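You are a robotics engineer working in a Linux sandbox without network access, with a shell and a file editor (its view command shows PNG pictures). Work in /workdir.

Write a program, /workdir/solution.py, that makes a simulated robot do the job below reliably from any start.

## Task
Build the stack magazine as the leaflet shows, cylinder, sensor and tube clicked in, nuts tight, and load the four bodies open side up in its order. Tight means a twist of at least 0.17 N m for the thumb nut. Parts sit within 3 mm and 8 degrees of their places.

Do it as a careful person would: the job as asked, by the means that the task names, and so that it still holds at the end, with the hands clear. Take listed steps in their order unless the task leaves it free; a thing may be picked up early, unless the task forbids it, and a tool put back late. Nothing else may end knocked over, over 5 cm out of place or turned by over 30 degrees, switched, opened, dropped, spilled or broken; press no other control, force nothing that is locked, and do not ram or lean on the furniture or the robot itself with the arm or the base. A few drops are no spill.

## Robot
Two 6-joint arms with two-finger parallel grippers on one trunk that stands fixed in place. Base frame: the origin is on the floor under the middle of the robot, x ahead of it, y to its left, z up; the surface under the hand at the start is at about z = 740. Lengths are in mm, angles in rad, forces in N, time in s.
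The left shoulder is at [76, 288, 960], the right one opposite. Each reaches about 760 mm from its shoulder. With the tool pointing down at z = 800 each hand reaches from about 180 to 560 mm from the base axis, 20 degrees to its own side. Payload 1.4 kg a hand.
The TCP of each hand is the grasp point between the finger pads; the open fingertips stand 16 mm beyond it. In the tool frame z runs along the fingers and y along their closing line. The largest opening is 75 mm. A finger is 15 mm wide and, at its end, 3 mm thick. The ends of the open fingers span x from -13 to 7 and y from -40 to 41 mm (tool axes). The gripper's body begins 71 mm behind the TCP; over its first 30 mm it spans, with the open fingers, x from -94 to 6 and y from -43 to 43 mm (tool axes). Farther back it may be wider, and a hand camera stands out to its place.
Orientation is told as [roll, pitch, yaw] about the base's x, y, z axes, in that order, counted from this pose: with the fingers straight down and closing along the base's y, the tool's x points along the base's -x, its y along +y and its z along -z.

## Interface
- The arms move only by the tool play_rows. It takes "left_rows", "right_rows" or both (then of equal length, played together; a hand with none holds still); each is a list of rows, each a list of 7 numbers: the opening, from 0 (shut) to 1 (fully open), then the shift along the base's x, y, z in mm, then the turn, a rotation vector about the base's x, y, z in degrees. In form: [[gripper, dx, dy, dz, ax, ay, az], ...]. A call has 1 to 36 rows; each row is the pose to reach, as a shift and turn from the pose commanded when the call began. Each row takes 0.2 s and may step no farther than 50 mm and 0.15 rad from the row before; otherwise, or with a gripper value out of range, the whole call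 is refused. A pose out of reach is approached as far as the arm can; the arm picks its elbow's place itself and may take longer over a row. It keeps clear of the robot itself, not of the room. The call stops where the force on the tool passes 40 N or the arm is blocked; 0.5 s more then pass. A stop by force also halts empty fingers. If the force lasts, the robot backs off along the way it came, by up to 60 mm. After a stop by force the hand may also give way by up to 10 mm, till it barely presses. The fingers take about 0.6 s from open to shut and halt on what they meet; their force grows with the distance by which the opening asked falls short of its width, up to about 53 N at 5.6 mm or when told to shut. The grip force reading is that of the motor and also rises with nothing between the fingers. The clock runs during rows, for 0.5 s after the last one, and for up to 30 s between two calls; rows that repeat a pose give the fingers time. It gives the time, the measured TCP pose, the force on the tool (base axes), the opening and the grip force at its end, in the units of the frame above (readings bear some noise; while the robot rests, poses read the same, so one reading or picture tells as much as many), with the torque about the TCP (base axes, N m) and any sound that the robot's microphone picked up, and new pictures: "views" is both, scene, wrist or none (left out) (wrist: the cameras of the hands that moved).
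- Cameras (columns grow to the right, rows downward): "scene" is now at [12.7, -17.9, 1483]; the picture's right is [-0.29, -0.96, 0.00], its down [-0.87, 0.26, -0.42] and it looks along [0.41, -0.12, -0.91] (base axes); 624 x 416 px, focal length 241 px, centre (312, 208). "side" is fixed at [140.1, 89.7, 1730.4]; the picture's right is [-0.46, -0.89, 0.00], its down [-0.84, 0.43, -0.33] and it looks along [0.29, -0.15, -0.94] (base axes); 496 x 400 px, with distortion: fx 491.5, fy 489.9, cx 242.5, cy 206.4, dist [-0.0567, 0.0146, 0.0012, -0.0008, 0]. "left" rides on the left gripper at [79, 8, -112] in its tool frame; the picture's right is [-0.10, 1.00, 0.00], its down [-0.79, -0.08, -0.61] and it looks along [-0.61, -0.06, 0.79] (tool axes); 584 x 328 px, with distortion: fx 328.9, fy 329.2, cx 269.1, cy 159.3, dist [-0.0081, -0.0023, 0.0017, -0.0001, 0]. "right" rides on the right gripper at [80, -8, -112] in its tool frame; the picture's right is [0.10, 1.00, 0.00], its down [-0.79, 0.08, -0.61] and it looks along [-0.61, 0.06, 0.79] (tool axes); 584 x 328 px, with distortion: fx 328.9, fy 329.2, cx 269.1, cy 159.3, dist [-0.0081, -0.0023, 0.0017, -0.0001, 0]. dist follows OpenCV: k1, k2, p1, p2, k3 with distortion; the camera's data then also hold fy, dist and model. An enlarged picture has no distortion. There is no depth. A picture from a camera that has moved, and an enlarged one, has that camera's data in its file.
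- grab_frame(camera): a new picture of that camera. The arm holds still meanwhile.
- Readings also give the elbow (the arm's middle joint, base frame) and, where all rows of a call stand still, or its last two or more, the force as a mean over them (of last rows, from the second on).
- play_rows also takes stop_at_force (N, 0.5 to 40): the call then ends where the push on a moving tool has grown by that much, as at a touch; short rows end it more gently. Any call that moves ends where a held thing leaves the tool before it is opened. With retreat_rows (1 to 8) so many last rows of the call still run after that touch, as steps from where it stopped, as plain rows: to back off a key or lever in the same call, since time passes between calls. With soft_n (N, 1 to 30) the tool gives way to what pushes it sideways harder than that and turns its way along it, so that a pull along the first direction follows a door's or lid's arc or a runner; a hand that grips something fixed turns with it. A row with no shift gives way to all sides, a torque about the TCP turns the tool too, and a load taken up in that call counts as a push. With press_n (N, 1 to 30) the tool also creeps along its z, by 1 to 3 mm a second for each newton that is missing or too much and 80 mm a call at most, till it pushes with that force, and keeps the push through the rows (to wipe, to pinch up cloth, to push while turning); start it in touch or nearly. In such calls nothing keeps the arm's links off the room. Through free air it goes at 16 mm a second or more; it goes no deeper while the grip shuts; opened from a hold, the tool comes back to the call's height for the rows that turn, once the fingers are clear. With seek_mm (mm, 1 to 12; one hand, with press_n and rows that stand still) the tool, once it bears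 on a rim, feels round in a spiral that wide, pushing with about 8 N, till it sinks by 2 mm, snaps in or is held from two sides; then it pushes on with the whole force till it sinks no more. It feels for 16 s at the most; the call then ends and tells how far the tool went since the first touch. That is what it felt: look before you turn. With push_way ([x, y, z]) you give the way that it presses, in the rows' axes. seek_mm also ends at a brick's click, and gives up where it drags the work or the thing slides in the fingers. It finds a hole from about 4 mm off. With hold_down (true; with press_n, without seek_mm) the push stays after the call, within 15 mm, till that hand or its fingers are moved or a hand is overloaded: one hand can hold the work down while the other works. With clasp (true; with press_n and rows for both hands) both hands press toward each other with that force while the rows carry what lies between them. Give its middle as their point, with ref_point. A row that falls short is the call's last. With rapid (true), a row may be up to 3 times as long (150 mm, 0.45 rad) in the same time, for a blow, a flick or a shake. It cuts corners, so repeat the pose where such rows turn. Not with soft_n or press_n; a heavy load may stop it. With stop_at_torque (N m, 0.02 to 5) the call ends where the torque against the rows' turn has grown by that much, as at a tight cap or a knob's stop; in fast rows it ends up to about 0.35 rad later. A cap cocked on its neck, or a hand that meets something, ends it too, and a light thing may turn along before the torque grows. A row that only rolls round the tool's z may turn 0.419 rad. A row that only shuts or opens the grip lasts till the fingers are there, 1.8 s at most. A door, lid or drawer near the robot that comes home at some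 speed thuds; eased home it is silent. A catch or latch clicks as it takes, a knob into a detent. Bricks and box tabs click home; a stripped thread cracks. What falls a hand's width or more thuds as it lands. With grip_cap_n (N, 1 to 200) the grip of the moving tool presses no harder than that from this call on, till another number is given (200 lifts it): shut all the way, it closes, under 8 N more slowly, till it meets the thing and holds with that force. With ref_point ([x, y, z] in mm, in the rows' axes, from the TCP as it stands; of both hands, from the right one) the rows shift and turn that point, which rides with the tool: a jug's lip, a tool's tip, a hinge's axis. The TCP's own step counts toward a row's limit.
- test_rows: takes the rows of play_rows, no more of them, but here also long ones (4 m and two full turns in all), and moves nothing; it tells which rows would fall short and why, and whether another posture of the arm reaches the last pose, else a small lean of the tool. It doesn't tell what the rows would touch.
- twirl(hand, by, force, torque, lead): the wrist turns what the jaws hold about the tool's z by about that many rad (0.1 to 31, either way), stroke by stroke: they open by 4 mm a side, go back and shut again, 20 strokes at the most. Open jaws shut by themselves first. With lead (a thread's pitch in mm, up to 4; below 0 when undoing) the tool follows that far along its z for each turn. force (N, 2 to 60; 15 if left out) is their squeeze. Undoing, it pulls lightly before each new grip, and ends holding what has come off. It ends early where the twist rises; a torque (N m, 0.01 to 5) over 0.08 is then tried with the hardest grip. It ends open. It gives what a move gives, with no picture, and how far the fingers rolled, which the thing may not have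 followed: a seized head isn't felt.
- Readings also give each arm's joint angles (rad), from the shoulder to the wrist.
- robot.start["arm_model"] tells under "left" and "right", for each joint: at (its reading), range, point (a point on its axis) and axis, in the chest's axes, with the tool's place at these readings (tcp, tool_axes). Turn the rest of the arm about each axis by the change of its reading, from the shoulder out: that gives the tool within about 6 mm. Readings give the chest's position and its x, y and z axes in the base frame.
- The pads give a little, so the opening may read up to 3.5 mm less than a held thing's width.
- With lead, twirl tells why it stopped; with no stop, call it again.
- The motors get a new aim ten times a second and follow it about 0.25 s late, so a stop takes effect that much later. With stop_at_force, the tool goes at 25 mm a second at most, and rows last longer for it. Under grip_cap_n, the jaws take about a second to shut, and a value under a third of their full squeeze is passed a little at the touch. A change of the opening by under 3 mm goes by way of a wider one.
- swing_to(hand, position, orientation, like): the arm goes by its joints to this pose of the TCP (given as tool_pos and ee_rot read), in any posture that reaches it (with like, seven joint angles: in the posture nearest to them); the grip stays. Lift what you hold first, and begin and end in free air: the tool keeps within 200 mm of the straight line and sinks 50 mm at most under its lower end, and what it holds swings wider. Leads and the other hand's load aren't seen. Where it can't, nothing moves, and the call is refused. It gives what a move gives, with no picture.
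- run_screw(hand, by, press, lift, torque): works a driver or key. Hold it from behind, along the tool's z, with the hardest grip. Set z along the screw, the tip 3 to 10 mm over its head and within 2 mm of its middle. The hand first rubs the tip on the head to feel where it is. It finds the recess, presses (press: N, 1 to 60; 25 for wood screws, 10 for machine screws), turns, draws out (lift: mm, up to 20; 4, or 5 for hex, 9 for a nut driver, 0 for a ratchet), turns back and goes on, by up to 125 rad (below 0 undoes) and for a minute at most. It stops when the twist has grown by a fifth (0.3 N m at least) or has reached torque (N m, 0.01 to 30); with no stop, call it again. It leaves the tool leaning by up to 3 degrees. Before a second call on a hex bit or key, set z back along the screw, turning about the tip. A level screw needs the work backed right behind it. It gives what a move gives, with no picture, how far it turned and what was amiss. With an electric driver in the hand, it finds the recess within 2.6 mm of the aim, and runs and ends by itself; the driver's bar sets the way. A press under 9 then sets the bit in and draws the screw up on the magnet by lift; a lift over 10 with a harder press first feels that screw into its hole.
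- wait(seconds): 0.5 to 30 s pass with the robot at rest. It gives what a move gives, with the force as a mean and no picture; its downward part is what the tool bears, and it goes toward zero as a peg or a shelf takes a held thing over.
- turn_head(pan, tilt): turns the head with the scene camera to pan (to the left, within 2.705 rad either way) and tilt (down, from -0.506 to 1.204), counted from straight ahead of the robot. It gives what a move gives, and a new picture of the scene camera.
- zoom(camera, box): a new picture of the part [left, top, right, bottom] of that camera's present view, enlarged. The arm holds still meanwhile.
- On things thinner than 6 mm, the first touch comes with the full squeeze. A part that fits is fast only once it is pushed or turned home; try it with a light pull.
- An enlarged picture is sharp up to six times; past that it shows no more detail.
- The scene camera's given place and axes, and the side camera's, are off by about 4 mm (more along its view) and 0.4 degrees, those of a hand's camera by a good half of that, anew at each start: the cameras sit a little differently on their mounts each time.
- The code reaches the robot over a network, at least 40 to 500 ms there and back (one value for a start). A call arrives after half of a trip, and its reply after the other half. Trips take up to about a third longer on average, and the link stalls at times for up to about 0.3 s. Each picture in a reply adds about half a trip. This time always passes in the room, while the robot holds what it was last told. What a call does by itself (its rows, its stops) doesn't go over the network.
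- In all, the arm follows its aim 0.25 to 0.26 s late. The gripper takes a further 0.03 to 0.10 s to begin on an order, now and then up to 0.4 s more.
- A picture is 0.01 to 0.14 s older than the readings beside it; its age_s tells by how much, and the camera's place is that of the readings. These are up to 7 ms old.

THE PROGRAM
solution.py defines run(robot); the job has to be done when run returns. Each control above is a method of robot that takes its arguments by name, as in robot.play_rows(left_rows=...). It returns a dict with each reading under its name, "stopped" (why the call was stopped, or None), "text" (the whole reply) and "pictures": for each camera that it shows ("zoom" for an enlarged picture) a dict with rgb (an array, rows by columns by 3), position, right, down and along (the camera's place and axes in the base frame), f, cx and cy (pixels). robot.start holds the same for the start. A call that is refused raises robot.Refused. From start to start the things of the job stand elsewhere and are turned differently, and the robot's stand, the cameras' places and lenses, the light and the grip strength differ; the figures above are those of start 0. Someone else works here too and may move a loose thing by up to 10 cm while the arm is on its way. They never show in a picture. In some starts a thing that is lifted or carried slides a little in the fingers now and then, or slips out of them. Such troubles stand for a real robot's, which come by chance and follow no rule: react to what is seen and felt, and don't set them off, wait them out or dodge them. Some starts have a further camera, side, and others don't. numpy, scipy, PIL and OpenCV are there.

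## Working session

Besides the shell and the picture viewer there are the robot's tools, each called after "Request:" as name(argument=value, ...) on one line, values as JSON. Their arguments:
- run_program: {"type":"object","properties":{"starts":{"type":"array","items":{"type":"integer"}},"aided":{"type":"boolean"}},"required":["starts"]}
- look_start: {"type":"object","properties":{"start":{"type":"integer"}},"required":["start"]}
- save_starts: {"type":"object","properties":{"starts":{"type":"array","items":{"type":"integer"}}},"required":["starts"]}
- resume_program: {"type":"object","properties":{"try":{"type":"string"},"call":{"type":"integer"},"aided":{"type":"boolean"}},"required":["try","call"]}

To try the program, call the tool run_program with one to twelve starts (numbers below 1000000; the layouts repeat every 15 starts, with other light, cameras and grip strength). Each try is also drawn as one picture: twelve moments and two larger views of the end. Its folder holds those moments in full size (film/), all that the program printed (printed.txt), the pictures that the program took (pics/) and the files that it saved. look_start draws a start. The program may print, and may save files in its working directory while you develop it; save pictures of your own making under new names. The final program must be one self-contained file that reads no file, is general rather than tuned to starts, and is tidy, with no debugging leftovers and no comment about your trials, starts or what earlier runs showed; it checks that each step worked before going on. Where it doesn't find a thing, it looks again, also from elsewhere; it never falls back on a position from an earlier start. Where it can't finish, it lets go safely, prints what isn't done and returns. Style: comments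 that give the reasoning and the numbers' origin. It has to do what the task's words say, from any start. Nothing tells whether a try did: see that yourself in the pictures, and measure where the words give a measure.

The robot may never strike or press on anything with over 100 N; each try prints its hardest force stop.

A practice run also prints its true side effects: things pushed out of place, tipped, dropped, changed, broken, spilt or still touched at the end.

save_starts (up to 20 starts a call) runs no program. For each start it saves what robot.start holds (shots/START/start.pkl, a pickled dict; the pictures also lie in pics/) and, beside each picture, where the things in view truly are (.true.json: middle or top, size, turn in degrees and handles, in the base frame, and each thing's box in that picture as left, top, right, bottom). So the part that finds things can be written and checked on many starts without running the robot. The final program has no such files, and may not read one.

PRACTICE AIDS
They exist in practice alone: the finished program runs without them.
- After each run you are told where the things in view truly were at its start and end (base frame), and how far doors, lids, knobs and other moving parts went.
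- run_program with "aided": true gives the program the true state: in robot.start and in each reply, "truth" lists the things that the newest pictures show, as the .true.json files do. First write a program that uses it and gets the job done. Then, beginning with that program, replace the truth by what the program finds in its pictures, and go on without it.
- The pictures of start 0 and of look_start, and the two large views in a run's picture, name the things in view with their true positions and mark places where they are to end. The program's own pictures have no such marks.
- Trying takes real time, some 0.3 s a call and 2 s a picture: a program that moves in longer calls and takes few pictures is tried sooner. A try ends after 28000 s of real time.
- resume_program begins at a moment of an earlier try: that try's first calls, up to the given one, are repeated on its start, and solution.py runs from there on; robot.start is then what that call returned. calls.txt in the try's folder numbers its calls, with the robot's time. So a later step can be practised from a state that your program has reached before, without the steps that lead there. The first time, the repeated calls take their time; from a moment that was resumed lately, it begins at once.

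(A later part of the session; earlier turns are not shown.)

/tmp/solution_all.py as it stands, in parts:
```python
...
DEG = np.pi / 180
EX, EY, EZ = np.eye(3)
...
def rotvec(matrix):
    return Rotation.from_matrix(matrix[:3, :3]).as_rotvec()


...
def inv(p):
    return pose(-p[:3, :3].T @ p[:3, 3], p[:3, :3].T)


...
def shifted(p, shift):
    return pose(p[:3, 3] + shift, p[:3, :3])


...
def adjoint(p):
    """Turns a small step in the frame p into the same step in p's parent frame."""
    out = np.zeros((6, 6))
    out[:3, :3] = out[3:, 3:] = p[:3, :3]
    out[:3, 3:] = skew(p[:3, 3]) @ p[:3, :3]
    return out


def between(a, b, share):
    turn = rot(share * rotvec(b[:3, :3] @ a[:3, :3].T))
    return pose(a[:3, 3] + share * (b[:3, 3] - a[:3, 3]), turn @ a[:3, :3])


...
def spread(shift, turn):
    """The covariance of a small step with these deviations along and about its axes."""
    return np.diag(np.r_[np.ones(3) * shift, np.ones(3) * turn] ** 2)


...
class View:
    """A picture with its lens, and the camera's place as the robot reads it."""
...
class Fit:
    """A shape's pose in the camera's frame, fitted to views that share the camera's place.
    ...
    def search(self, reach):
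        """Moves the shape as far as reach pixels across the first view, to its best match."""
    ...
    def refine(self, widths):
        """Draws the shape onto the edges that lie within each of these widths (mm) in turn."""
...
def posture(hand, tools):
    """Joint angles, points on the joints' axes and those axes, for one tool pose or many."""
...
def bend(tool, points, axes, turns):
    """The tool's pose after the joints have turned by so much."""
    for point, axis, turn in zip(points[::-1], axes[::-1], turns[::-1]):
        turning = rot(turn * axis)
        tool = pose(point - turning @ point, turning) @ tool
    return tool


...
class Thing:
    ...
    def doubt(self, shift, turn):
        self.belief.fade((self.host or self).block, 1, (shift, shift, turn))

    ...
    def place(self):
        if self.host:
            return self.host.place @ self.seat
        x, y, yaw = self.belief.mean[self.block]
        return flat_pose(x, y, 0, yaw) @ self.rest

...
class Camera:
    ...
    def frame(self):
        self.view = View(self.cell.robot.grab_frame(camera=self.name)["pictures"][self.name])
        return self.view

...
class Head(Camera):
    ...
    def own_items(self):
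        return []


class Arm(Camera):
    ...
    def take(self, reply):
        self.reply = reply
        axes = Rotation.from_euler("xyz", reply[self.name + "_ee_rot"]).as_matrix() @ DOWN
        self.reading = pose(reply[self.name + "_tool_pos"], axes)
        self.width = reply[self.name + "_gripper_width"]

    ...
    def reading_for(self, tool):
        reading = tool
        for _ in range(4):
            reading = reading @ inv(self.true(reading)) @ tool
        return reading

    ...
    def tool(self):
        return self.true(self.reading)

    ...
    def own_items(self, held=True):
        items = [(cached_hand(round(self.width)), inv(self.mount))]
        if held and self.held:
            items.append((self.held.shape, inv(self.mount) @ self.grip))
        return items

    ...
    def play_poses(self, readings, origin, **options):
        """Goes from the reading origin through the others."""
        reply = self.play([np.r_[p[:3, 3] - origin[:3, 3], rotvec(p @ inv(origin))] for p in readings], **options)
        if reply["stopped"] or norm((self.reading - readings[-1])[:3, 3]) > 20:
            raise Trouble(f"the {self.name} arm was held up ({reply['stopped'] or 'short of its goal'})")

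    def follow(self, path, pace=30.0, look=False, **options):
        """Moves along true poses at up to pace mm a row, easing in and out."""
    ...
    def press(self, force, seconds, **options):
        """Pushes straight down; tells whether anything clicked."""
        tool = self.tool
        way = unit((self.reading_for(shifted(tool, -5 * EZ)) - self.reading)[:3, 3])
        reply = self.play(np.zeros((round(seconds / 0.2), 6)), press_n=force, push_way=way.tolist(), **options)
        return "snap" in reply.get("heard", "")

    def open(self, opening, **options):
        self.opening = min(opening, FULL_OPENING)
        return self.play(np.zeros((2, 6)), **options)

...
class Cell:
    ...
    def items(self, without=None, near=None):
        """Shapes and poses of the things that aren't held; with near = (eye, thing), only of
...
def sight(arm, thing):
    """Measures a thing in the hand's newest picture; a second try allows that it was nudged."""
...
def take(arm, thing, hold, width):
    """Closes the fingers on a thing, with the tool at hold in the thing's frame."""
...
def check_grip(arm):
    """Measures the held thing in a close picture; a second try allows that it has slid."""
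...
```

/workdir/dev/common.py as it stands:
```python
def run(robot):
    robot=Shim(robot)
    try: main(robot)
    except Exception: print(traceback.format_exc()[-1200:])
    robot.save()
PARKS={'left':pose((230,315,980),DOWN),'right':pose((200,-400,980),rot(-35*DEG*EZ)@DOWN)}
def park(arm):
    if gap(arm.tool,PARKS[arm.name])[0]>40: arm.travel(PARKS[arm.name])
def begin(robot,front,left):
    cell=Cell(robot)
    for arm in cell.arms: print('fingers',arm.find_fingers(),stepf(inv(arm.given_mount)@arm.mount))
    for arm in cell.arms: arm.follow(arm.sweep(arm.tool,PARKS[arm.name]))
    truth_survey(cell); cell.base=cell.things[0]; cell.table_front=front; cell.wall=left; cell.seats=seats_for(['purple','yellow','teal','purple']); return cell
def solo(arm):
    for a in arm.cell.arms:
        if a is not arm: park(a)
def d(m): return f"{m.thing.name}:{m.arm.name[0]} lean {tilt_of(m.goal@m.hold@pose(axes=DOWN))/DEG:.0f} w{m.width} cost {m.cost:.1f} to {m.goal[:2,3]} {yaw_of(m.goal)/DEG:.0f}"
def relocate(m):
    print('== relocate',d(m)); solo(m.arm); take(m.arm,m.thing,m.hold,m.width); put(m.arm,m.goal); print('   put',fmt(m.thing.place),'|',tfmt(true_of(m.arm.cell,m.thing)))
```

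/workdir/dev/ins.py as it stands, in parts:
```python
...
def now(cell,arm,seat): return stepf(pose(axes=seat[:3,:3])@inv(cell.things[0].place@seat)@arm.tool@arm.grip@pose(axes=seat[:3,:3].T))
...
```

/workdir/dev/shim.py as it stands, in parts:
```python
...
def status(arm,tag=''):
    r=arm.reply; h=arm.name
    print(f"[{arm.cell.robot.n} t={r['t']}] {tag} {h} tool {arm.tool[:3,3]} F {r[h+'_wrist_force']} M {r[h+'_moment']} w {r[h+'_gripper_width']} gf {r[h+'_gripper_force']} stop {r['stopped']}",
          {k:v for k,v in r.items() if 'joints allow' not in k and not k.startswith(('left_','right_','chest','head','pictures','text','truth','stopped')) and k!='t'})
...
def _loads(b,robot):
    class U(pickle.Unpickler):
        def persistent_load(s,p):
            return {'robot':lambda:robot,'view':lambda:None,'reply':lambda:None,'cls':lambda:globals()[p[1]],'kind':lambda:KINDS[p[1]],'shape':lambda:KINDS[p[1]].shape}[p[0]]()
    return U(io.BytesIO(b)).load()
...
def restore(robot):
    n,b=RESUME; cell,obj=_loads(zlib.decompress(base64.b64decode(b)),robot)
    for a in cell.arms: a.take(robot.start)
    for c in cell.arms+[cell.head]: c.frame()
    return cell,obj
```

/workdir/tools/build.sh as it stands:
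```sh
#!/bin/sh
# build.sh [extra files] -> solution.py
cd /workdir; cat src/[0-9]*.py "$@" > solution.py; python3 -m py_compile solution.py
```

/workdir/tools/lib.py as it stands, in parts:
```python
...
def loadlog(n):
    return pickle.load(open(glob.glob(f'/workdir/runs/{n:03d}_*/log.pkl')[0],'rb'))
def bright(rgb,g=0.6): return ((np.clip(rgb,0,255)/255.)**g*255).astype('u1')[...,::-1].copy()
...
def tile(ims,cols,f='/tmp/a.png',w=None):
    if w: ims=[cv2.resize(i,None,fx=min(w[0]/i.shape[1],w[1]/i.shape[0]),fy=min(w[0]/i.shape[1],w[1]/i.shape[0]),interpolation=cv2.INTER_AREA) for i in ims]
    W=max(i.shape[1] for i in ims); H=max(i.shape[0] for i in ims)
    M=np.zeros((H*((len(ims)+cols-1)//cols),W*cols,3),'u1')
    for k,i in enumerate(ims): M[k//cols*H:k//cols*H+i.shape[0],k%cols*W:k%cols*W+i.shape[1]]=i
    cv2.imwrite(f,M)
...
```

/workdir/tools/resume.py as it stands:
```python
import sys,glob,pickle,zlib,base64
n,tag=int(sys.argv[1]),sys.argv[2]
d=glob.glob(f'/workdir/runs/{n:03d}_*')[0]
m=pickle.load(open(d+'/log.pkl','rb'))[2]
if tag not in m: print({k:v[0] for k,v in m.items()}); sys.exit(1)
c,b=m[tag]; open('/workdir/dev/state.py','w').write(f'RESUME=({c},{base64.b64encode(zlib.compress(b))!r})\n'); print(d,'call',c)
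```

View /workdir/start0/pics/000_scene.png

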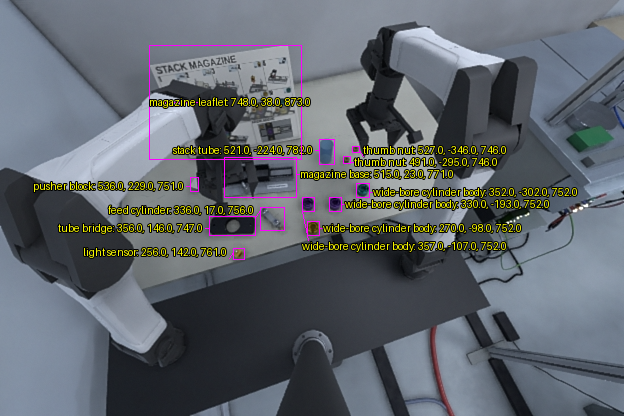

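```bash
cd /workdir; ls runs; ls runs/001*/ runs/001*/pics | head -40; cat runs/018_start1/printed.txt | tail -80
```

```text
003_start9
004_start12
005_start8
006_start9
007_start14
007_start7
008_start0
009_start14
010_start14
011_start14
011_start2
012_start14
013_start2
014_start2
015_start15
015_start16
015_start17
015_start18
015_start19
015_start20
015_start21
015_start22
016_start1
017_start1
018_start1
down [0.69 0.24 3.46] [ 0.14 -0.22 -0.07]
[64 t=189.2]  left tool [455.41 169.12 786.55] F [0.3, -0.4, 1.0] M [0.01, 0.03, 0.01] w 21.2 gf 58.2 stop None {}
press6 True [-0.38  0.2  -1.08] [ 0.05  0.19 -0.06]
[65 t=192.2]  left tool [454.83 168.43 781.73] F [-2.6, 2.0, 7.3] M [0.11, -0.17, 0.05] w 21.2 gf 57.9 stop None {'heard': 'snap'}
    [67] fit left base sup 0.99 len 197 innov [ 0.23 -0.37  0.01] [ 0.01  0.   -0.2 ]
    [67] fit left cylinder sup 0.67 len 63 innov [-0.02  0.05 -0.06] [-0.01 -0.    0.02]
TRUE [430.0, 139.0] z[758.0, 790.0] yaw 51.0 tilt 0 believed [430.62 137.84 758.45] yaw 50.3 tilt 0.0 base [389.0, 89.0] z[740.0, 803.0] yaw 50.0 tilt 0
## checkpoint cylinder done call 67 t=195.3
===== sensor:r lean 0 w24 cost 0.2 to [291.47  42.13] 50
    [69] fit right sensor sup 0.89 len 84 innov [ 3.07  4.41 -0.43] [ 0.19 -0.1   0.22]
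    [70] fit right sensor sup 0.77 len 71 innov [ 0.53  0.78 -0.38] [0.01 0.1  0.09]
    [71] fit right sensor sup 0.77 len 69 innov [ 0.14 -0.36  0.26] [-0.04 -0.   -0.  ]
[72 t=209.2] took right tool [ 261.52 -117.67  770.2 ] F [-1.2, -1.3, 1.0] M [0.0, -0.01, -0.02] w 22.8 gf 58.1 stop None {}
    [74] held sensor doubt 1 sup 0.96 len 67 change [0.57 0.   0.13] [-0.01 -0.36  0.07] sd [0.21 0.34 0.62]
    [74] fit right base sup 0.89 len 537 innov [-0.88  1.36  0.11] [0.08 0.16 0.58]
    [75] fit right base sup 0.89 len 468 innov [-0.12  0.44  0.01] [0.05 0.07 0.03]
    [76] fit right base sup 0.90 len 459 innov [-0.05 -0.08  0.12] [0.04 0.03 0.01]
    [77] fit right base sup 0.90 len 470 innov [-0.14  0.07 -0.08] [0.02 0.02 0.01]
    [78] fit right base sup 0.76 len 382 innov [-0.09 -0.88  0.54] [ 0.1  -0.06  0.  ]
lined [-0.43  0.48  8.83] [ 0.42  0.02 -0.09]
## checkpoint sensor lined call 78 t=226.1
down [-0.63  1.8   5.73] [0.34 0.05 0.13]
[79 t=228.0]  right tool [287.82  43.99 783.91] F [-0.6, -0.7, 4.4] M [-0.06, 0.04, 0.0] w 22.8 gf 58.1 stop None {}
press6 False [-0.68  2.54  5.21] [0.75 0.07 0.12]
[80 t=231.0]  right tool [287.38  44.3  783.39] F [1.4, -0.3, 8.7] M [-0.11, 0.02, 0.0] w 22.8 gf 58.1 stop None {}
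press 10 False [-0.89  3.11  4.91] [0.97 0.25 0.12]
[81 t=233.2]  right tool [286.97  44.49 783.09] F [0.5, -3.1, 11.4] M [-0.09, 0.09, 0.01] w 22.8 gf 57.7 stop None {}
press 15 False [-0.89  3.78  3.87] [ 1.5   0.09 -0.01]
[82 t=235.4]  right tool [286.61  44.7  782.07] F [3.3, -1.4, 19.2] M [-0.21, 0.06, 0.03] w 22.8 gf 58.0 stop None {}
press 22 False [-1.16  5.02  3.26] [ 1.9   0.21 -0.01]
[83 t=237.6]  right tool [285.69  45.19 781.45] F [1.5, -5.0, 21.8] M [-0.18, 0.09, 0.01] w 22.8 gf 58.6 stop None {}
    [85] fit right base sup 0.88 len 643 innov [0.41 0.22 0.42] [0.   0.01 0.03]
    [85] fit right sensor sup 0.29 len 21 innov [-0.22 -0.04  0.  ] [ 0.   -0.04  0.04]
TRUE [299.0, 37.0] z[748.0, 782.0] yaw 50.0 tilt 61 believed [290.6   42.85 748.2 ] yaw 50.0 tilt 0.0 base [389.0, 89.0] z[740.0, 803.0] yaw 50.0 tilt 0
## checkpoint sensor done call 85 t=241.2
===== bridge:r lean 0 w56 cost 0.2 to [359.97  53.94] 50
    [86] fit right bridge sup 0.96 len 342 innov [-0.15  0.42 -0.8 ] [ 0.11 -0.03  0.03]
    [87] fit right bridge sup 0.85 len 224 innov [-0.19 -0.26 -0.71] [-0.02 -0.08  0.05]
[88 t=250.6] took right tool [ 313.98 -392.2   758.13] F [-0.6, -0.9, 5.1] M [-0.21, -0.22, -0.04] w 55.8 gf 57.9 stop None {}
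    [91] held bridge doubt 1 sup 0.83 len 175 change [-0.12  0.06 -0.32] [ 0.12 -0.06  0.26] sd [0.1  0.35 0.34]
    [91] fit right base sup 0.87 len 557 innov [-0.06 -2.78  0.37] [-0.12  0.07 -0.33]
    [92] fit right base sup 0.22 len 150 innov [-0.06  0.33  0.03] [ 0.01  0.04 -0.06]
    [92] fit right base sup 0.86 len 577 innov [0.06 2.16 0.26] [-0.04  0.06  0.25]
    [93] fit right base sup 0.84 len 567 innov [-0.11 -0.07  0.08] [-0.04  0.06  0.01]
lined [-0.08  0.14 28.35] [-0.12  0.08 -0.08]
## checkpoint bridge lined call 93 t=268.2
down [ 0.34 -0.14 23.14] [-0.11  0.09 -0.09]
[94 t=270.2]  right tool [360.56  54.32 818.98] F [0.2, -0.6, 0.4] M [-0.02, 0.02, 0.03] w 55.8 gf 57.9 stop None {}
press6 False [-0.12 -0.79 -1.33] [-0.19  0.39 -0.2 ]
[95 t=273.2]  right tool [360.8   53.64 794.51] F [2.3, 2.7, 7.2] M [-0.08, 0.37, 0.05] w 55.8 gf 57.8 stop None {}
    [97] fit right base sup 0.76 len 554 innov [ 0.09 -0.68  0.34] [-0.04  0.03 -0.01]
    [97] fit right bridge sup 0.97 len 249 innov [ 0.51 -0.12  0.01] [0.02 0.09 0.  ]
TRUE [361.0, 55.0] z[778.0, 792.0] yaw 50.0 tilt 0 believed [359.44  54.83 778.  ] yaw 50.1 tilt 0.0 base [389.0, 89.0] z[740.0, 803.0] yaw 50.0 tilt 0
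## checkpoint bridge done call 97 t=276.9
===== nut:l lean 0 w22 cost 0.2 to [314.92  92.  ] 50
    [100] fit left nut sup 0.90 len 72 innov [-2.28  0.83 -0.3 ] [0.01 0.01 0.02]
    [101] fit left nut sup 0.72 len 55 innov [-0.13  0.09 -0.46] [-0.01  0.01 -0.01]
[102 t=292.3] took left tool [312.71 229.98 758.05] F [0.9, -0.6, 1.0] M [0.01, 0.0, -0.01] w 20.9 gf 58.1 stop None {}
    [104] held nut doubt 1 sup 0.68 len 41 change [-0.15  0.01 -0.09] [-0.    0.08 -0.  ] sd [0.53 0.28 0.68]
    [104] fit left base sup 0.80 len 280 innov [-1.95 -0.33 -0.09] [ 0.    0.09 -0.41]
    [105] fit left base sup 0.84 len 287 innov [0.51 0.03 0.03] [-0.01  0.11  0.01]
    [106] fit left base sup 0.59 len 205 innov [0.09 0.1  0.13] [-0.01  0.06  0.12]
    [107] fit left base sup 0.83 len 283 innov [ 0.42  0.1  -0.08] [-0.    0.07  0.  ]
    [108] fit left base sup 0.84 len 287 innov [ 0.4   0.08 -0.02] [-0.    0.08  0.01]
    [109] fit left base sup 0.82 len 289 innov [ 0.21 -0.05  0.11] [-0.01  0.08  0.  ]
    [110] fit left base sup 0.84 len 291 innov [ 0.45 -0.15  0.14] [-0.    0.09  0.04]
Traceback (most recent call last):
  File "solution.py", line 1589, in run
    try: main(robot)
         ~~~~^^^^^^^
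  File "solution.py", line 1680, in main
    fill(cell,cell.seats[0],()); fill(cell,cell.seats[1]); fill(cell,cell.seats[2]); fill(cell,cell.seats[3],()); fill(cell,cell.seats[4])
                                                                                                                  ~~~~^^^^^^^^^^^^^^^^^^^^
  File "solution.py", line 1662, in fill
    line_up(arm,base,shifted(S,(seat.depth+2.5)*EZ),thing.shape.corners*[1,1,0]*(len(thing.kind.spins)<3),seat.play)
    ~~~~~~~^^^^^^^^^^^^^^^^^^^^^^^^^^^^^^^^^^^^^^^^^^^^^^^^^^^^^^^^^^^^^^^^^^^^^^^^^^^^^^^^^^^^^^^^^^^^^^^^^^^^^^^^^
  File "solution.py", line 1501, in line_up
    raise Trouble(f"the {arm.held.name} can't be lined up")
<run_path>.Trouble: the nut can't be lined up
ls: cannot access 'runs/001*/': No such file or directory
ls: cannot access 'runs/001*/pics': No such file or directory
```

```bash
cd /workdir; ls runs/003_start9 runs/003_start9/pics | head -40; cat runs/018_start1/calls.txt | sed -n 1,80p | cut -c1-200
```

```text
runs/003_start9:
calls.txt
film.png
pics
printed.txt
solution.py

runs/003_start9/pics:
003_zoom.png
1 2.8 s play_rows
2 6.0 s play_rows
3 7.1 s turn_head
4 7.2 s grab_frame
5 11.2 s play_rows
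6 15.5 s play_rows
7 22.2 s play_rows
8 27.0 s play_rows
9 32.5 s play_rows
10 37.0 s play_rows
11 43.8 s play_rows
12 49.7 s play_rows
13 62.5 s play_rows
14 64.5 s play_rows
15 67.5 s play_rows
16 68.8 s play_rows
17 75.2 s play_rows
18 77.3 s play_rows
19 77.5 s zoom
20 79.6 s play_rows
21 80.6 s play_rows
22 82.4 s play_rows
23 88.1 s play_rows
24 91.2 s play_rows
25 93.4 s play_rows
26 94.8 s play_rows
27 99.0 s play_rows
28 99.1 s zoom
29 101.2 s play_rows
30 102.4 s play_rows
31 104.2 s play_rows
32 104.4 s grab_frame
33 104.5 s grab_frame
34 104.6 s grab_frame
35 113.3 s play_rows
36 115.8 s play_rows
37 117.3 s play_rows
38 122.7 s play_rows
39 123.5 s play_rows
40 124.7 s play_rows
41 126.9 s play_rows
42 134.4 s play_rows
43 137.2 s play_rows
44 139.2 s play_rows
45 142.1 s play_rows
46 143.4 s play_rows
47 149.1 s play_rows
48 149.2 s zoom
49 152.5 s play_rows
50 154.5 s play_rows
51 157.5 s play_rows
52 158.9 s play_rows
53 160.9 s play_rows
54 164.4 s play_rows
55 166.6 s play_rows
56 169.5 s play_rows
57 170.8 s play_rows
58 175.1 s play_rows
59 175.2 s zoom
60 178.4 s play_rows
61 181.4 s play_rows
62 184.4 s play_rows
63 187.4 s play_rows
64 189.2 s play_rows
65 192.2 s play_rows
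66 193.3 s play_rows
67 195.3 s play_rows
68 199.0 s play_rows
69 202.9 s play_rows
70 205.0 s play_rows
71 207.9 s play_rows
72 209.2 s play_rows
73 212.7 s play_rows
74 212.8 s zoom
75 216.4 s play_rows
76 219.6 s play_rows
77 222.8 s play_rows
78 226.1 s play_rows
79 228.0 s play_rows
80 231.0 s play_rows
```

View /workdir/runs/003_start9/pics/003_zoom.png

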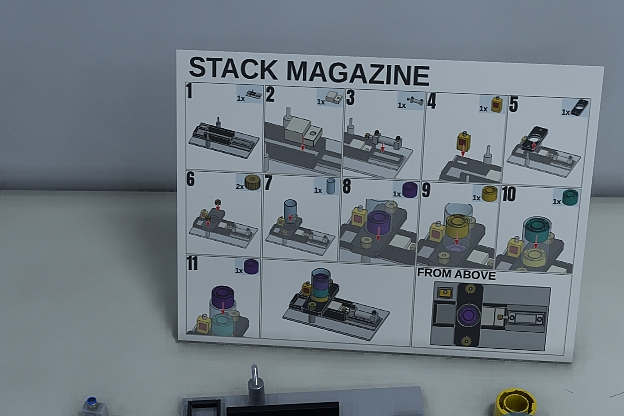

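```bash
cd /workdir; export OMP_NUM_THREADS=1; cat > /tmp/v.py <<'E'
exec(open('/workdir/tools/lib.py').read())
start,log,marks=loadlog(18)
print(len(log),{k:v[0] for k,v in marks.items()})
first=marks['sensor lined'][0]
off=110-len(log)
ims=[]
for c in (73,74,75,76,77,78,85):
    n,k,r=log[c-off-1]
    print(c,n,list(r['pictures']),r['right_wrist_force'] if 'right_wrist_force' in r else None, r.get('right_tool_pos'))
    for p in r['pictures'].values():
        im=bright(p['rgb'])
        if n!='zoom': im=cv2.resize(im[60:260,150:450],None,fx=2,fy=2,interpolation=cv2.INTER_CUBIC)
        ims.append(im)
tile([ims[i] for i in (1,2,3,4,5,6)],3,w=(600,400))
E
python3 /tmp/v.py
```

```text
79 {'cleared': 34, 'dragged': 41, 'pusher lined': 49, 'pusher done': 53, 'cylinder lined': 63, 'cylinder done': 67, 'sensor lined': 78, 'sensor done': 85, 'bridge lined': 93, 'bridge done': 97}
73 play_rows ['right'] [-0.2, -0.9, 0.9] [286.3, 49.7, 799.8]
74 zoom ['zoom'] None None
75 play_rows ['right'] [-1.1, -1.7, 0.8] [286.8, 50.1, 791.6]
76 play_rows ['right'] [-0.7, -1.1, 0.4] [285.9, 50.8, 791.6]
77 play_rows ['right'] [-0.2, -0.6, 0.9] [287.4, 49.8, 790.9]
78 play_rows ['right'] [-0.9, 0.0, 0.7] [286.1, 49.2, 790.6]
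85 play_rows ['right'] [0.8, 0.6, -1.1] [285.3, 49.9, 816.2]
```

View /tmp/a.png

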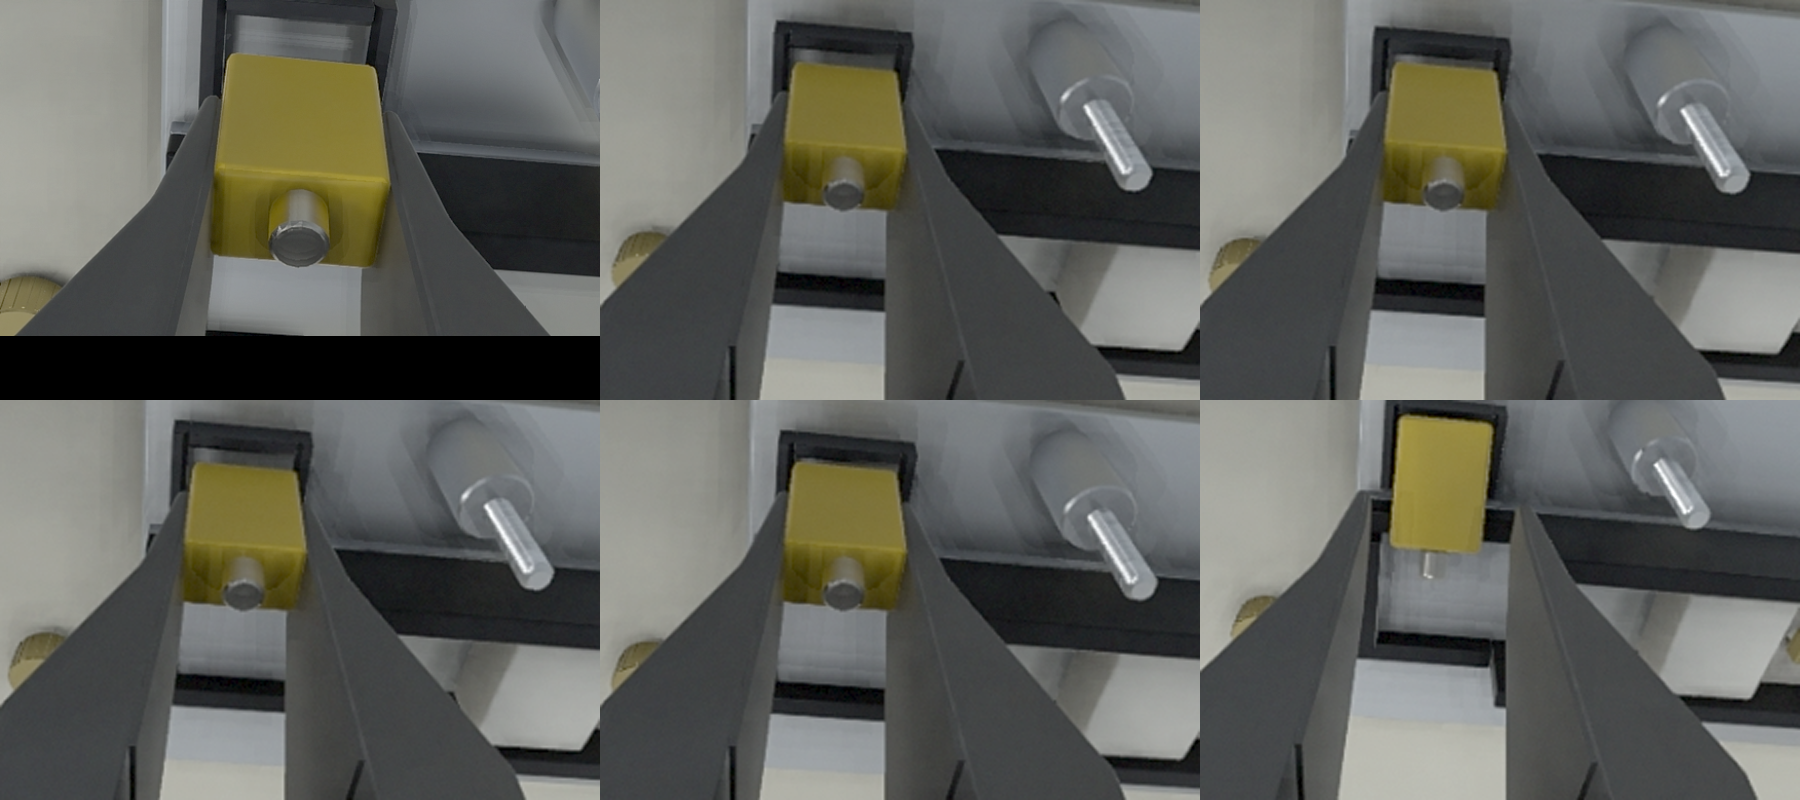

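```bash
cd /workdir; export OMP_NUM_THREADS=1; cat > /tmp/v.py <<'E'
exec(open('/workdir/tools/lib.py').read()); exec(open('/workdir/dev/shim.py').read())
start,log,marks=loadlog(18)
off=110-len(log)
class R: pass
for tag,calls,hand in (('sensor lined',(73,75,76,77,78),1),('bridge lined',(90,92,93),1),('cylinder lined',(58,60,61,62,63),0),('pusher lined',(47,49),0)):
    cell,(arm,thing,S,seat)=_loads(marks[tag][1],None)
    base=cell.base
    print(tag)
    for c in calls:
        n,k,r=log[c-off-1]
        if arm.name not in r['pictures']: print(c,'none'); continue
        v=View(r['pictures'][arm.name]); arm.take(r)
        eye=arm.eye(v)[0]; guess=inv(eye)@base.place
        others=[(s,inv(base.place)@p) for s,p in cell.items(without=base)]
        cov=adjoint(inv(guess)@inv(arm.mount))@spread(2,0.4*DEG)@adjoint(inv(guess)@inv(arm.mount)).T
        f=Fit([v],base.shape,guess,cov,lambda pl:[(s,pl@p) for s,p in others]+arm.own_items()).search(15).refine([1.5,.8,.4,.4])
        held=inv(f.place)@inv(arm.mount)@arm.grip
        bel=inv(guess)@inv(arm.mount)@arm.grip
        print(c,f'sup {f.support:.2f} age {r["pictures"][arm.name].get("age_s")}','held-seat',(held-S)[:3,3],'by reading',(bel-S)[:3,3],'diff',(held-bel)[:3,3],rotvec(held@inv(bel))/DEG, 'q',np.array(r[arm.name+'_joint angles'])/DEG)
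E
python3 /tmp/v.py
```

```text
sensor lined
73 sup 0.90 age 0.023 held-seat [ 0.39 -0.2  18.43] by reading [ 0.56  0.18 18.36] diff [-0.17 -0.38  0.07] [-0.02 -0.1  -0.05] q [50.48 39.48  0.   93.79 44.98 88.69 89.73]
75 sup 0.89 age 0.046 held-seat [ 0.53 -0.52 10.25] by reading [ 0.56  0.39 10.38] diff [-0.02 -0.91 -0.13] [-0.11 -0.11 -0.05] q [50.48 41.08  0.   93.11 44.92 88.58 89.73]
76 sup 0.90 age 0.014 held-seat [ 0.8   0.86 10.15] by reading [ 0.88  1.45 10.18] diff [-0.08 -0.58 -0.03] [-0.1  -0.13  0.  ] q [50.31 40.79  0.   94.02 43.77 87.89 89.32]
77 sup 0.90 age 0.018 held-seat [ 0.85 -1.    9.57] by reading [ 0.8  -0.4   9.33] diff [ 0.05 -0.6   0.23] [-0.1  -0.11 -0.01] q [50.31 40.91  0.   93.68 44.12 88.52 89.32]
78 sup 0.82 age 0.032 held-seat [-0.48  1.29  9.18] by reading [-0.43  0.48  8.83] diff [-0.05  0.81  0.35] [-0.12 -0.09  0.22] q [50.08 40.79  0.   94.19 43.72 87.72 89.09]
bridge lined
90 sup 0.87 age 0.018 held-seat [ 0.59  1.43 34.09] by reading [ 0.93 -0.82 34.25] diff [-0.34  2.24 -0.16] [ 0.09 -0.11  0.19] q [ 55.    49.22   0.    68.12  61.71  88.18 -85.89]
92 sup 0.85 age 0.024 held-seat [-0.98 -1.12 26.94] by reading [-0.67 -1.18 27.24] diff [-0.31  0.06 -0.3 ] [ 0.07 -0.09 -0.03] q [ 55.    48.99   0.    70.02  59.7   88.18 -86.  ]
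93 sup 0.84 age 0.023 held-seat [-0.18  0.16 28.18] by reading [-0.08  0.14 28.35] diff [-0.1   0.02 -0.17] [ 0.07 -0.1  -0.03] q [ 55.29  49.5    0.    68.93  60.62  88.58 -85.77]
cylinder lined
58 sup 0.99 age 0.044 held-seat [ 0.17 -1.75 18.47] by reading [-0.06 -2.33 18.48] diff [ 0.24  0.58 -0.01] [-0.03 -0.02  0.11] q [12.78 42.97  0.   86.92 47.73 88.12 61.48]
60 sup 0.99 age 0.014 held-seat [-1.28 -0.09  9.67] by reading [-1.4  -0.35  9.59] diff [0.12 0.27 0.08] [-0.02  0.01  0.06] q [13.18 43.49  0.   88.01 46.18 88.92 61.82]
61 sup 0.99 age 0.036 held-seat [ 0.46 -0.6   8.14] by reading [ 1.61 -0.58  8.18] diff [-1.15 -0.02 -0.04] [ 0.02  0.03 -0.05] q [12.89 43.6   0.   88.12 45.49 88.92 60.91]
62 sup 0.99 age 0.034 held-seat [-1.3  -0.53  9.44] by reading [-0.68 -0.53  9.31] diff [-0.62  0.    0.13] [-0.02  0.02 -0.02] q [13.12 43.72  0.   87.78 46.18 88.69 61.42]
63 sup 0.99 age 0.019 held-seat [-1.14  0.3   8.97] by reading [-0.03  0.37  8.92] diff [-1.12 -0.07  0.04] [ 0.01  0.03 -0.07] q [13.12 43.6   0.   88.01 46.12 88.98 61.31]
pusher lined
47 sup 0.96 age 0.041 held-seat [-0.12  0.4  35.63] by reading [-0.13  0.45 35.56] diff [ 0.01 -0.05  0.07] [ 0.01 -0.04  0.01] q [ 33.8   24.52   0.   112.19  21.72  86.29  -6.88]
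49 sup 0.96 age 0.041 held-seat [-0.07  0.31 27.39] by reading [ 0.07  0.33 27.42] diff [-0.14 -0.02 -0.03] [ 0.03 -0.06  0.04] q [ 33.8   24.81   0.   114.02  18.62  86.29  -7.1 ]
```

```bash
cd /workdir
cat > dev/e6.py <<'E'
def main(robot):
    cell,(arm,thing,S,seat)=restore(robot)
    print('lined',now(cell,arm,S))
    c=arm.press(12,1,seek_mm=3); print('seek',c,now(cell,arm,S)); status(arm); print(arm.reply['text'][:900])
    arm.frame()
E
python3 tools/resume.py 18 "sensor lined"; tools/build.sh dev/shim.py dev/state.py dev/common.py dev/ins.py dev/e6.py
```

```text
/workdir/runs/018_start1 call 78
```

Request:
resume_program(try="runs/018_start1", call=78, aided=true)

```text
start 1: the program ran to its end; ended at 244 s after 5 calls; force stops 0; side effects: mg sensor is still touched; picture: runs/019_start1/film.png
truly, at the start (base frame, mm): magazine base middle [501.0, 109.0, 771.0], turned 85.0 degrees; pusher block middle [329.0, 312.0, 751.0], turned 146.0 degrees; tube bridge middle [305.0, 72.0, 747.0], turned -5.0 degrees; wide-bore cylinder body middle [498.0, -380.0, 752.0], turned -73.0 degrees; wide-bore cylinder body middle [323.0, -239.0, 752.0], turned 119.0 degrees; wide-bore cylinder body middle [390.0, -364.0, 752.0], turned -37.0 degrees; wide-bore cylinder body middle [367.0, -158.0, 752.0], turned -22.0 degrees; feed cylinder middle [464.0, 302.0, 756.0], turned -22.0 degrees; light sensor middle [381.0, 206.0, 761.0], turned 57.0 degrees; thumb nut middle [315.0, 228.0, 746.0], turned -33.0 degrees; thumb nut middle [315.0, -47.0, 746.0], turned 121.0 degrees; stack tube middle [449.0, -138.0, 782.0], turned 127.0 degrees; magazine leaflet middle [738.0, 90.0, 873.0], turned -97.0 degrees
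truly, at the end (base frame, mm): magazine base middle [389.0, 89.0, 771.0], turned 50.0 degrees; pusher block middle [392.0, 91.0, 763.0], turned 51.0 degrees; tube bridge middle [321.0, -392.0, 747.0], turned -160.0 degrees; wide-bore cylinder body middle [498.0, -380.0, 752.0], turned -73.0 degrees; wide-bore cylinder body middle [323.0, -239.0, 752.0], turned 119.0 degrees; wide-bore cylinder body middle [390.0, -364.0, 752.0], turned -37.0 degrees; wide-bore cylinder body middle [367.0, -158.0, 752.0], turned -22.0 degrees; feed cylinder middle [430.0, 139.0, 774.0], turned 50.0 degrees; light sensor middle [289.0, 43.0, 777.0], turned 49.0 degrees; thumb nut middle [315.0, 228.0, 746.0], turned -33.0 degrees; thumb nut middle [315.0, -47.0, 746.0], turned 121.0 degrees; stack tube middle [449.0, -138.0, 782.0], turned 127.0 degrees; magazine leaflet middle [738.0, 90.0, 873.0], turned -97.0 degrees
lined [-0.43  0.26  9.22] [ 0.34  0.05 -0.1 ]
seek False [-2.09  2.18  4.48] [ 3.13 -1.43 -0.7 ]
[82 t=244.0]  right tool [287.21  41.6  782.67] F [2.6, 0.7, 10.9] M [-0.06, 0.16, 0.06] w 22.8 gf 58.3 stop None {'the right tool went since the first touch': [0.2, -0.9, -0.1]}
t: 244.0
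left_tool_pos: [231.7, 313.6, 980.0]
left_ee_rot: [-0.026, -0.04, -0.033]
left_wrist_force: [-0.5, 0.4, 0.0]
left_mean force: [-0.15, -0.3, -0.06]
left_moment: [0.0, -0.02, 0.01]
left_gripper_width: 30.3
left_gripper_force: 0.1
left_joint angles: [-0.08, -0.25, 0.0, 2.037, 1.318, 1.541, -0.113]
left_elbow: [14.8, 293.0, 1215.6]
right_tool_pos: [284.6, 47.5, 786.1]
right_ee_rot: [0.05, 0.086, -0.689]
right_wrist_force: [2.6, 0.7, 10.9]
right_mean force: [0.49, -0.72, 9.76]
right_moment: [-0.06, 0.16, 0.06]
right_gripper_width: 22.8
right_gripper_force: 58.3
right_joint angles: [0.855, 0.698, 0.0, 1.703, 0.691, 1.484, 1.55]
right_elbow: [186.8, -156.8, 1162.8]
right joints allow a turn about the tool's z of: [0.349, -3.665]
the right tool went since the first touch: [0.2, -0.9, -0.1]
chest position: [-0.3, 0.1, 959.9]
chest axes: [[1.0, 0.0, 0.0001], [0.0, 1.0, 0.0], [-0.0001, 0.0
```

```bash
cd /workdir; cat > dev/e6.py <<'E'
def main(robot):
    cell,(arm,thing,S,seat)=restore(robot)
    print('lined',now(cell,arm,S))
    c=arm.press(12,1,seek_mm=8,views='wrist'); print('seek',c,now(cell,arm,S)); status(arm)
    cell.base.doubt(3,2*DEG); sight(arm,cell.base); print(now(cell,arm,S)); check_grip(arm); print(now(cell,arm,S))
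E
tools/build.sh dev/shim.py dev/state.py dev/common.py dev/ins.py dev/e6.py
```

```text
(no output)
```

Request:
resume_program(try="runs/018_start1", call=78, aided=true)

```text
start 1: the program ran to its end; ended at 242 s after 5 calls; force stops 0; side effects: mg sensor is still touched; picture: runs/020_start1/film.png
truly, at the start (base frame, mm): magazine base middle [501.0, 109.0, 771.0], turned 85.0 degrees; pusher block middle [329.0, 312.0, 751.0], turned 146.0 degrees; tube bridge middle [305.0, 72.0, 747.0], turned -5.0 degrees; wide-bore cylinder body middle [498.0, -380.0, 752.0], turned -73.0 degrees; wide-bore cylinder body middle [323.0, -239.0, 752.0], turned 119.0 degrees; wide-bore cylinder body middle [390.0, -364.0, 752.0], turned -37.0 degrees; wide-bore cylinder body middle [367.0, -158.0, 752.0], turned -22.0 degrees; feed cylinder middle [464.0, 302.0, 756.0], turned -22.0 degrees; light sensor middle [381.0, 206.0, 761.0], turned 57.0 degrees; thumb nut middle [315.0, 228.0, 746.0], turned -33.0 degrees; thumb nut middle [315.0, -47.0, 746.0], turned 121.0 degrees; stack tube middle [449.0, -138.0, 782.0], turned 127.0 degrees; magazine leaflet middle [738.0, 90.0, 873.0], turned -97.0 degrees
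truly, at the end (base frame, mm): magazine base middle [389.0, 89.0, 771.0], turned 50.0 degrees; pusher block middle [392.0, 91.0, 763.0], turned 51.0 degrees; tube bridge middle [321.0, -392.0, 747.0], turned -160.0 degrees; wide-bore cylinder body middle [498.0, -380.0, 752.0], turned -73.0 degrees; wide-bore cylinder body middle [323.0, -239.0, 752.0], turned 119.0 degrees; wide-bore cylinder body middle [390.0, -364.0, 752.0], turned -37.0 degrees; wide-bore cylinder body middle [367.0, -158.0, 752.0], turned -22.0 degrees; feed cylinder middle [430.0, 139.0, 774.0], turned 51.0 degrees; light sensor middle [292.0, 41.0, 770.0], turned 50.0 degrees; thumb nut middle [315.0, 228.0, 746.0], turned -33.0 degrees; thumb nut middle [315.0, -47.0, 746.0], turned 121.0 degrees; stack tube middle [449.0, -138.0, 782.0], turned 127.0 degrees; magazine leaflet middle [738.0, 90.0, 873.0], turned -97.0 degrees
lined [-0.43  0.26  9.22] [ 0.34  0.05 -0.1 ]
seek False [-0.38 -1.06 -0.69] [ 4.42 -1.7  -0.11]
[82 t=241.4]  right tool [291.22  40.27 777.47] F [-0.7, 0.3, 3.2] M [-0.01, 0.0, 0.04] w 22.8 gf 58.0 stop stopped in row 5 (right hand): it sank and bears again, or is held from two sides; the commanded pose is now the measured one {'the right tool went since the first touch': [2.8, -2.4, -6.6]}
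    [82] fit right base sup 0.88 len 376 innov [-0.42 -0.77 -0.32] [-0.01  0.07 -0.07]
[-0.03 -0.43 -0.5 ] [ 4.43 -1.76 -0.04]
    [83] held sensor doubt 1 sup 0.95 len 66 change [ 0.23 -0.03 -0.14] [-0.01 -0.26 -0.07] sd [0.24 0.34 0.61]
[-0.06 -0.34 -0.34] [ 4.17 -1.78  0.03]
```

```bash
cd /workdir
cat > dev/e6.py <<'E'
def settle2(self,tool,height,least,shares):
    goal=self.reading_for(tool); top=self.reading_for(shifted(tool,height*EZ))
    angles,points,axes=posture(self.name,goal); nat=posture(self.name,top)[0]-angles
    way=np.where(np.abs(nat)>0.15*DEG,np.sign(nat),[1,1,1,1,-1,1]); way[[0,4,5]]=[1,-1,1]
    off=way*np.maximum(np.abs(nat)*(np.sign(nat)==way),np.array(least)*DEG)
    poses=[bend(goal,points,axes,off*s) for s in shares]
    if not hasattr(self,'said') or self.said!=least: print('off',off/DEG,'top shift',(poses[0]-goal)[:3,3]); self.said=least
    self.play_poses([between(self.reading,poses[0],0.5)]+poses,self.reading,views='wrist')
def measure(cell,arm):
    base=cell.base; v=arm.view; eye=arm.eye(v)[0]; guess=inv(eye)@base.place
    others=[(s,inv(base.place)@p) for s,p in cell.items(without=base)]
    A=adjoint(inv(guess)@inv(arm.mount))
    f=Fit([v],base.shape,guess,A@spread(2,0.4*DEG)@A.T,lambda pl:[(s,pl@p) for s,p in others]+arm.own_items()).search(15).refine([1.5,.8,.4,.4])
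    return base.place@inv(f.place)@inv(arm.mount)
def main(robot):
    cell,(arm,thing,S,seat)=restore(robot)
    home=shifted(arm.tool,12*EZ); arm.follow([home]); rng=np.random.default_rng(0)
    A=(1,1,0.7,0.5,0.35,0.25,0.15,0.1,0.05,0)
    B=(1,1,-0.7,-0.7,0.5,0.5,-0.35,-0.35,0.22,0.22,-0.12,-0.12,0.05,0)
    C=(1,1,0.8,0.6,0.45,0.33,0.24,0.17,0.12,0.08,0.05,0.03,0.01,0)
    for name,h,least,sh in (('small',8,(.4,0,0,0,.7,.7),A),('big',12,(1,1,1,1,2,1.5),C),('dither',6,(.7,.7,.7,.7,1.4,1.2),B)):
        aim=home
        for k in range(6):
            want=shifted(home,np.r_[rng.uniform(-1.5,1.5,2),0])
            r0=arm.reading
            if k: t0=last; target=arm.tool@inv(t0)@want
            else: target=want
            settle2(arm,target,h,least,sh); t=measure(cell,arm); last=t
            print(name,k,'true miss',(t-want)[:3,3],rotvec(t@inv(want))/DEG,'reading miss',(arm.tool-target)[:3,3])
        for k in range(2):
            z=arm.tool; arm.follow([shifted(z,-4*EZ)],pace=1.0,look=True); t=measure(cell,arm); print('   down',(t-last)[:3,3],rotvec(t@inv(last))/DEG,'reading',(arm.tool-z)[:3,3]); last=t
E
tools/build.sh dev/shim.py dev/state.py dev/common.py dev/ins.py dev/e6.py
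```

```text
(no output)
```

Request:
resume_program(try="runs/018_start1", call=78, aided=false)

```text
start 1: the program ran to its end; ended at 325 s after 28 calls; force stops 0; side effects: mg sensor is still touched; picture: runs/021_start1/film.png
truly, at the start (base frame, mm): magazine base middle [501.0, 109.0, 771.0], turned 85.0 degrees; pusher block middle [329.0, 312.0, 751.0], turned 146.0 degrees; tube bridge middle [305.0, 72.0, 747.0], turned -5.0 degrees; wide-bore cylinder body middle [498.0, -380.0, 752.0], turned -73.0 degrees; wide-bore cylinder body middle [323.0, -239.0, 752.0], turned 119.0 degrees; wide-bore cylinder body middle [390.0, -364.0, 752.0], turned -37.0 degrees; wide-bore cylinder body middle [367.0, -158.0, 752.0], turned -22.0 degrees; feed cylinder middle [464.0, 302.0, 756.0], turned -22.0 degrees; light sensor middle [381.0, 206.0, 761.0], turned 57.0 degrees; thumb nut middle [315.0, 228.0, 746.0], turned -33.0 degrees; thumb nut middle [315.0, -47.0, 746.0], turned 121.0 degrees; stack tube middle [449.0, -138.0, 782.0], turned 127.0 degrees; magazine leaflet middle [738.0, 90.0, 873.0], turned -97.0 degrees
truly, at the end (base frame, mm): magazine base middle [389.0, 89.0, 771.0], turned 50.0 degrees; pusher block middle [392.0, 91.0, 763.0], turned 51.0 degrees; tube bridge middle [321.0, -392.0, 747.0], turned -160.0 degrees; wide-bore cylinder body middle [498.0, -380.0, 752.0], turned -73.0 degrees; wide-bore cylinder body middle [323.0, -239.0, 752.0], turned 119.0 degrees; wide-bore cylinder body middle [390.0, -364.0, 752.0], turned -37.0 degrees; wide-bore cylinder body middle [367.0, -158.0, 752.0], turned -22.0 degrees; feed cylinder middle [430.0, 139.0, 774.0], turned 51.0 degrees; light sensor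 middle [290.0, 42.0, 785.0], turned 50.0 degrees; thumb nut middle [315.0, 228.0, 746.0], turned -33.0 degrees; thumb nut middle [315.0, -47.0, 746.0], turned 121.0 degrees; stack tube middle [449.0, -138.0, 782.0], turned 127.0 degrees; magazine leaflet middle [738.0, 90.0, 873.0], turned -97.0 degrees
off [ 0.4  -0.86 -0.56  1.43 -0.7   0.7 ] top shift [-3.74  3.16  8.62]
small 0 true miss [-1.81  0.66  1.85] [ 0.25  0.06 -0.04] reading miss [-0.39  0.21  2.03]
small 1 true miss [0.56 0.34 0.48] [ 0.17 -0.    0.05] reading miss [0.27 0.17 0.3 ]
small 2 true miss [ 0.04 -0.23  0.69] [-0.36 -0.12  0.05] reading miss [-0.04 -0.26  0.79]
small 3 true miss [-0.3  -0.61 -1.48] [ 0.02 -0.11 -0.08] reading miss [-0.63 -0.16 -1.27]
small 4 true miss [0.83 0.98 0.91] [-0.    0.27  0.32] reading miss [0.79 0.63 0.61]
small 5 true miss [-1.42 -0.63 -1.37] [ 0.2  -0.11 -0.28] reading miss [-0.83 -0.56 -1.07]
   down [ 1.62  0.33 -3.74] [-0.15 -0.18 -0.02] reading [-0.1   0.98 -4.14]
   down [-0.17 -0.32 -3.02] [-0.01 -0.02  0.01] reading [ 0.9  -0.76 -2.84]
off [ 1.   -1.28 -1.    2.15 -2.    1.5 ] top shift [-9.42  8.9  14.42]
big 0 true miss [-1.26  1.38  0.42] [ 0.1  -0.01  0.08] reading miss [0.08 0.61 0.49]
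big 1 true miss [-0.47 -0.43 -0.91] [0.15 0.27 0.03] reading miss [-0.55 -0.01 -0.68]
big 2 true miss [ 0.51 -0.05  0.61] [-0.06 -0.28 -0.02] reading miss [ 0.4  -0.45  0.42]
big 3 true miss [-0.95 -0.01 -0.79] [0.01 0.04 0.22] reading miss [-0.74 -0.07 -0.8 ]
big 4 true miss [ 0.6  -0.08  0.77] [-0.08  0.22  0.03] reading miss [ 0.51 -0.    0.83]
big 5 true miss [ 0.54  0.19 -1.52] [-0.07 -0.16 -0.14] reading miss [-0.11  0.76 -1.08]
   down [-0.61 -0.8  -2.41] [-0.01 -0.04  0.02] reading [-0.56 -0.85 -2.59]
   down [ 0.37  0.42 -2.94] [ 0.03 -0.02 -0.04] reading [ 0.22  0.25 -3.13]
off [ 0.7  -0.7  -0.7   1.07 -1.4   1.2 ] top shift [-5.67  7.37  8.79]
dither 0 true miss [ 0.38 -0.12 -1.86] [ 0.2  -0.08  0.25] reading miss [ 0.74 -0.04 -1.62]
dither 1 true miss [-0.79  0.31  0.25] [-0.26 -0.08  0.06] reading miss [-0.24 -0.54  0.45]
dither 2 true miss [ 0.52 -0.04 -0.62] [ 0.27  0.04 -0.22] reading miss [ 0.42  0.28 -0.54]
dither 3 true miss [0.98 0.43 0.36] [-0.08 -0.35 -0.04] reading miss [0.04 0.84 0.16]
dither 4 true miss [ 0.2  -0.62 -0.73] [-0.18  0.16  0.3 ] reading miss [ 0.36 -0.6  -0.53]
dither 5 true miss [-0.22 -0.65 -0.29] [ 0.15  0.02 -0.06] reading miss [-0.01 -0.43 -0.26]
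   down [-0.18 -0.17 -2.87] [ 0.02 -0.05 -0.05] reading [-0.36 -0.46 -3.3 ]
   down [ 0.28  0.46 -2.99] [-0.03  0.02 -0.01] reading [-0.23  0.68 -2.72]
```

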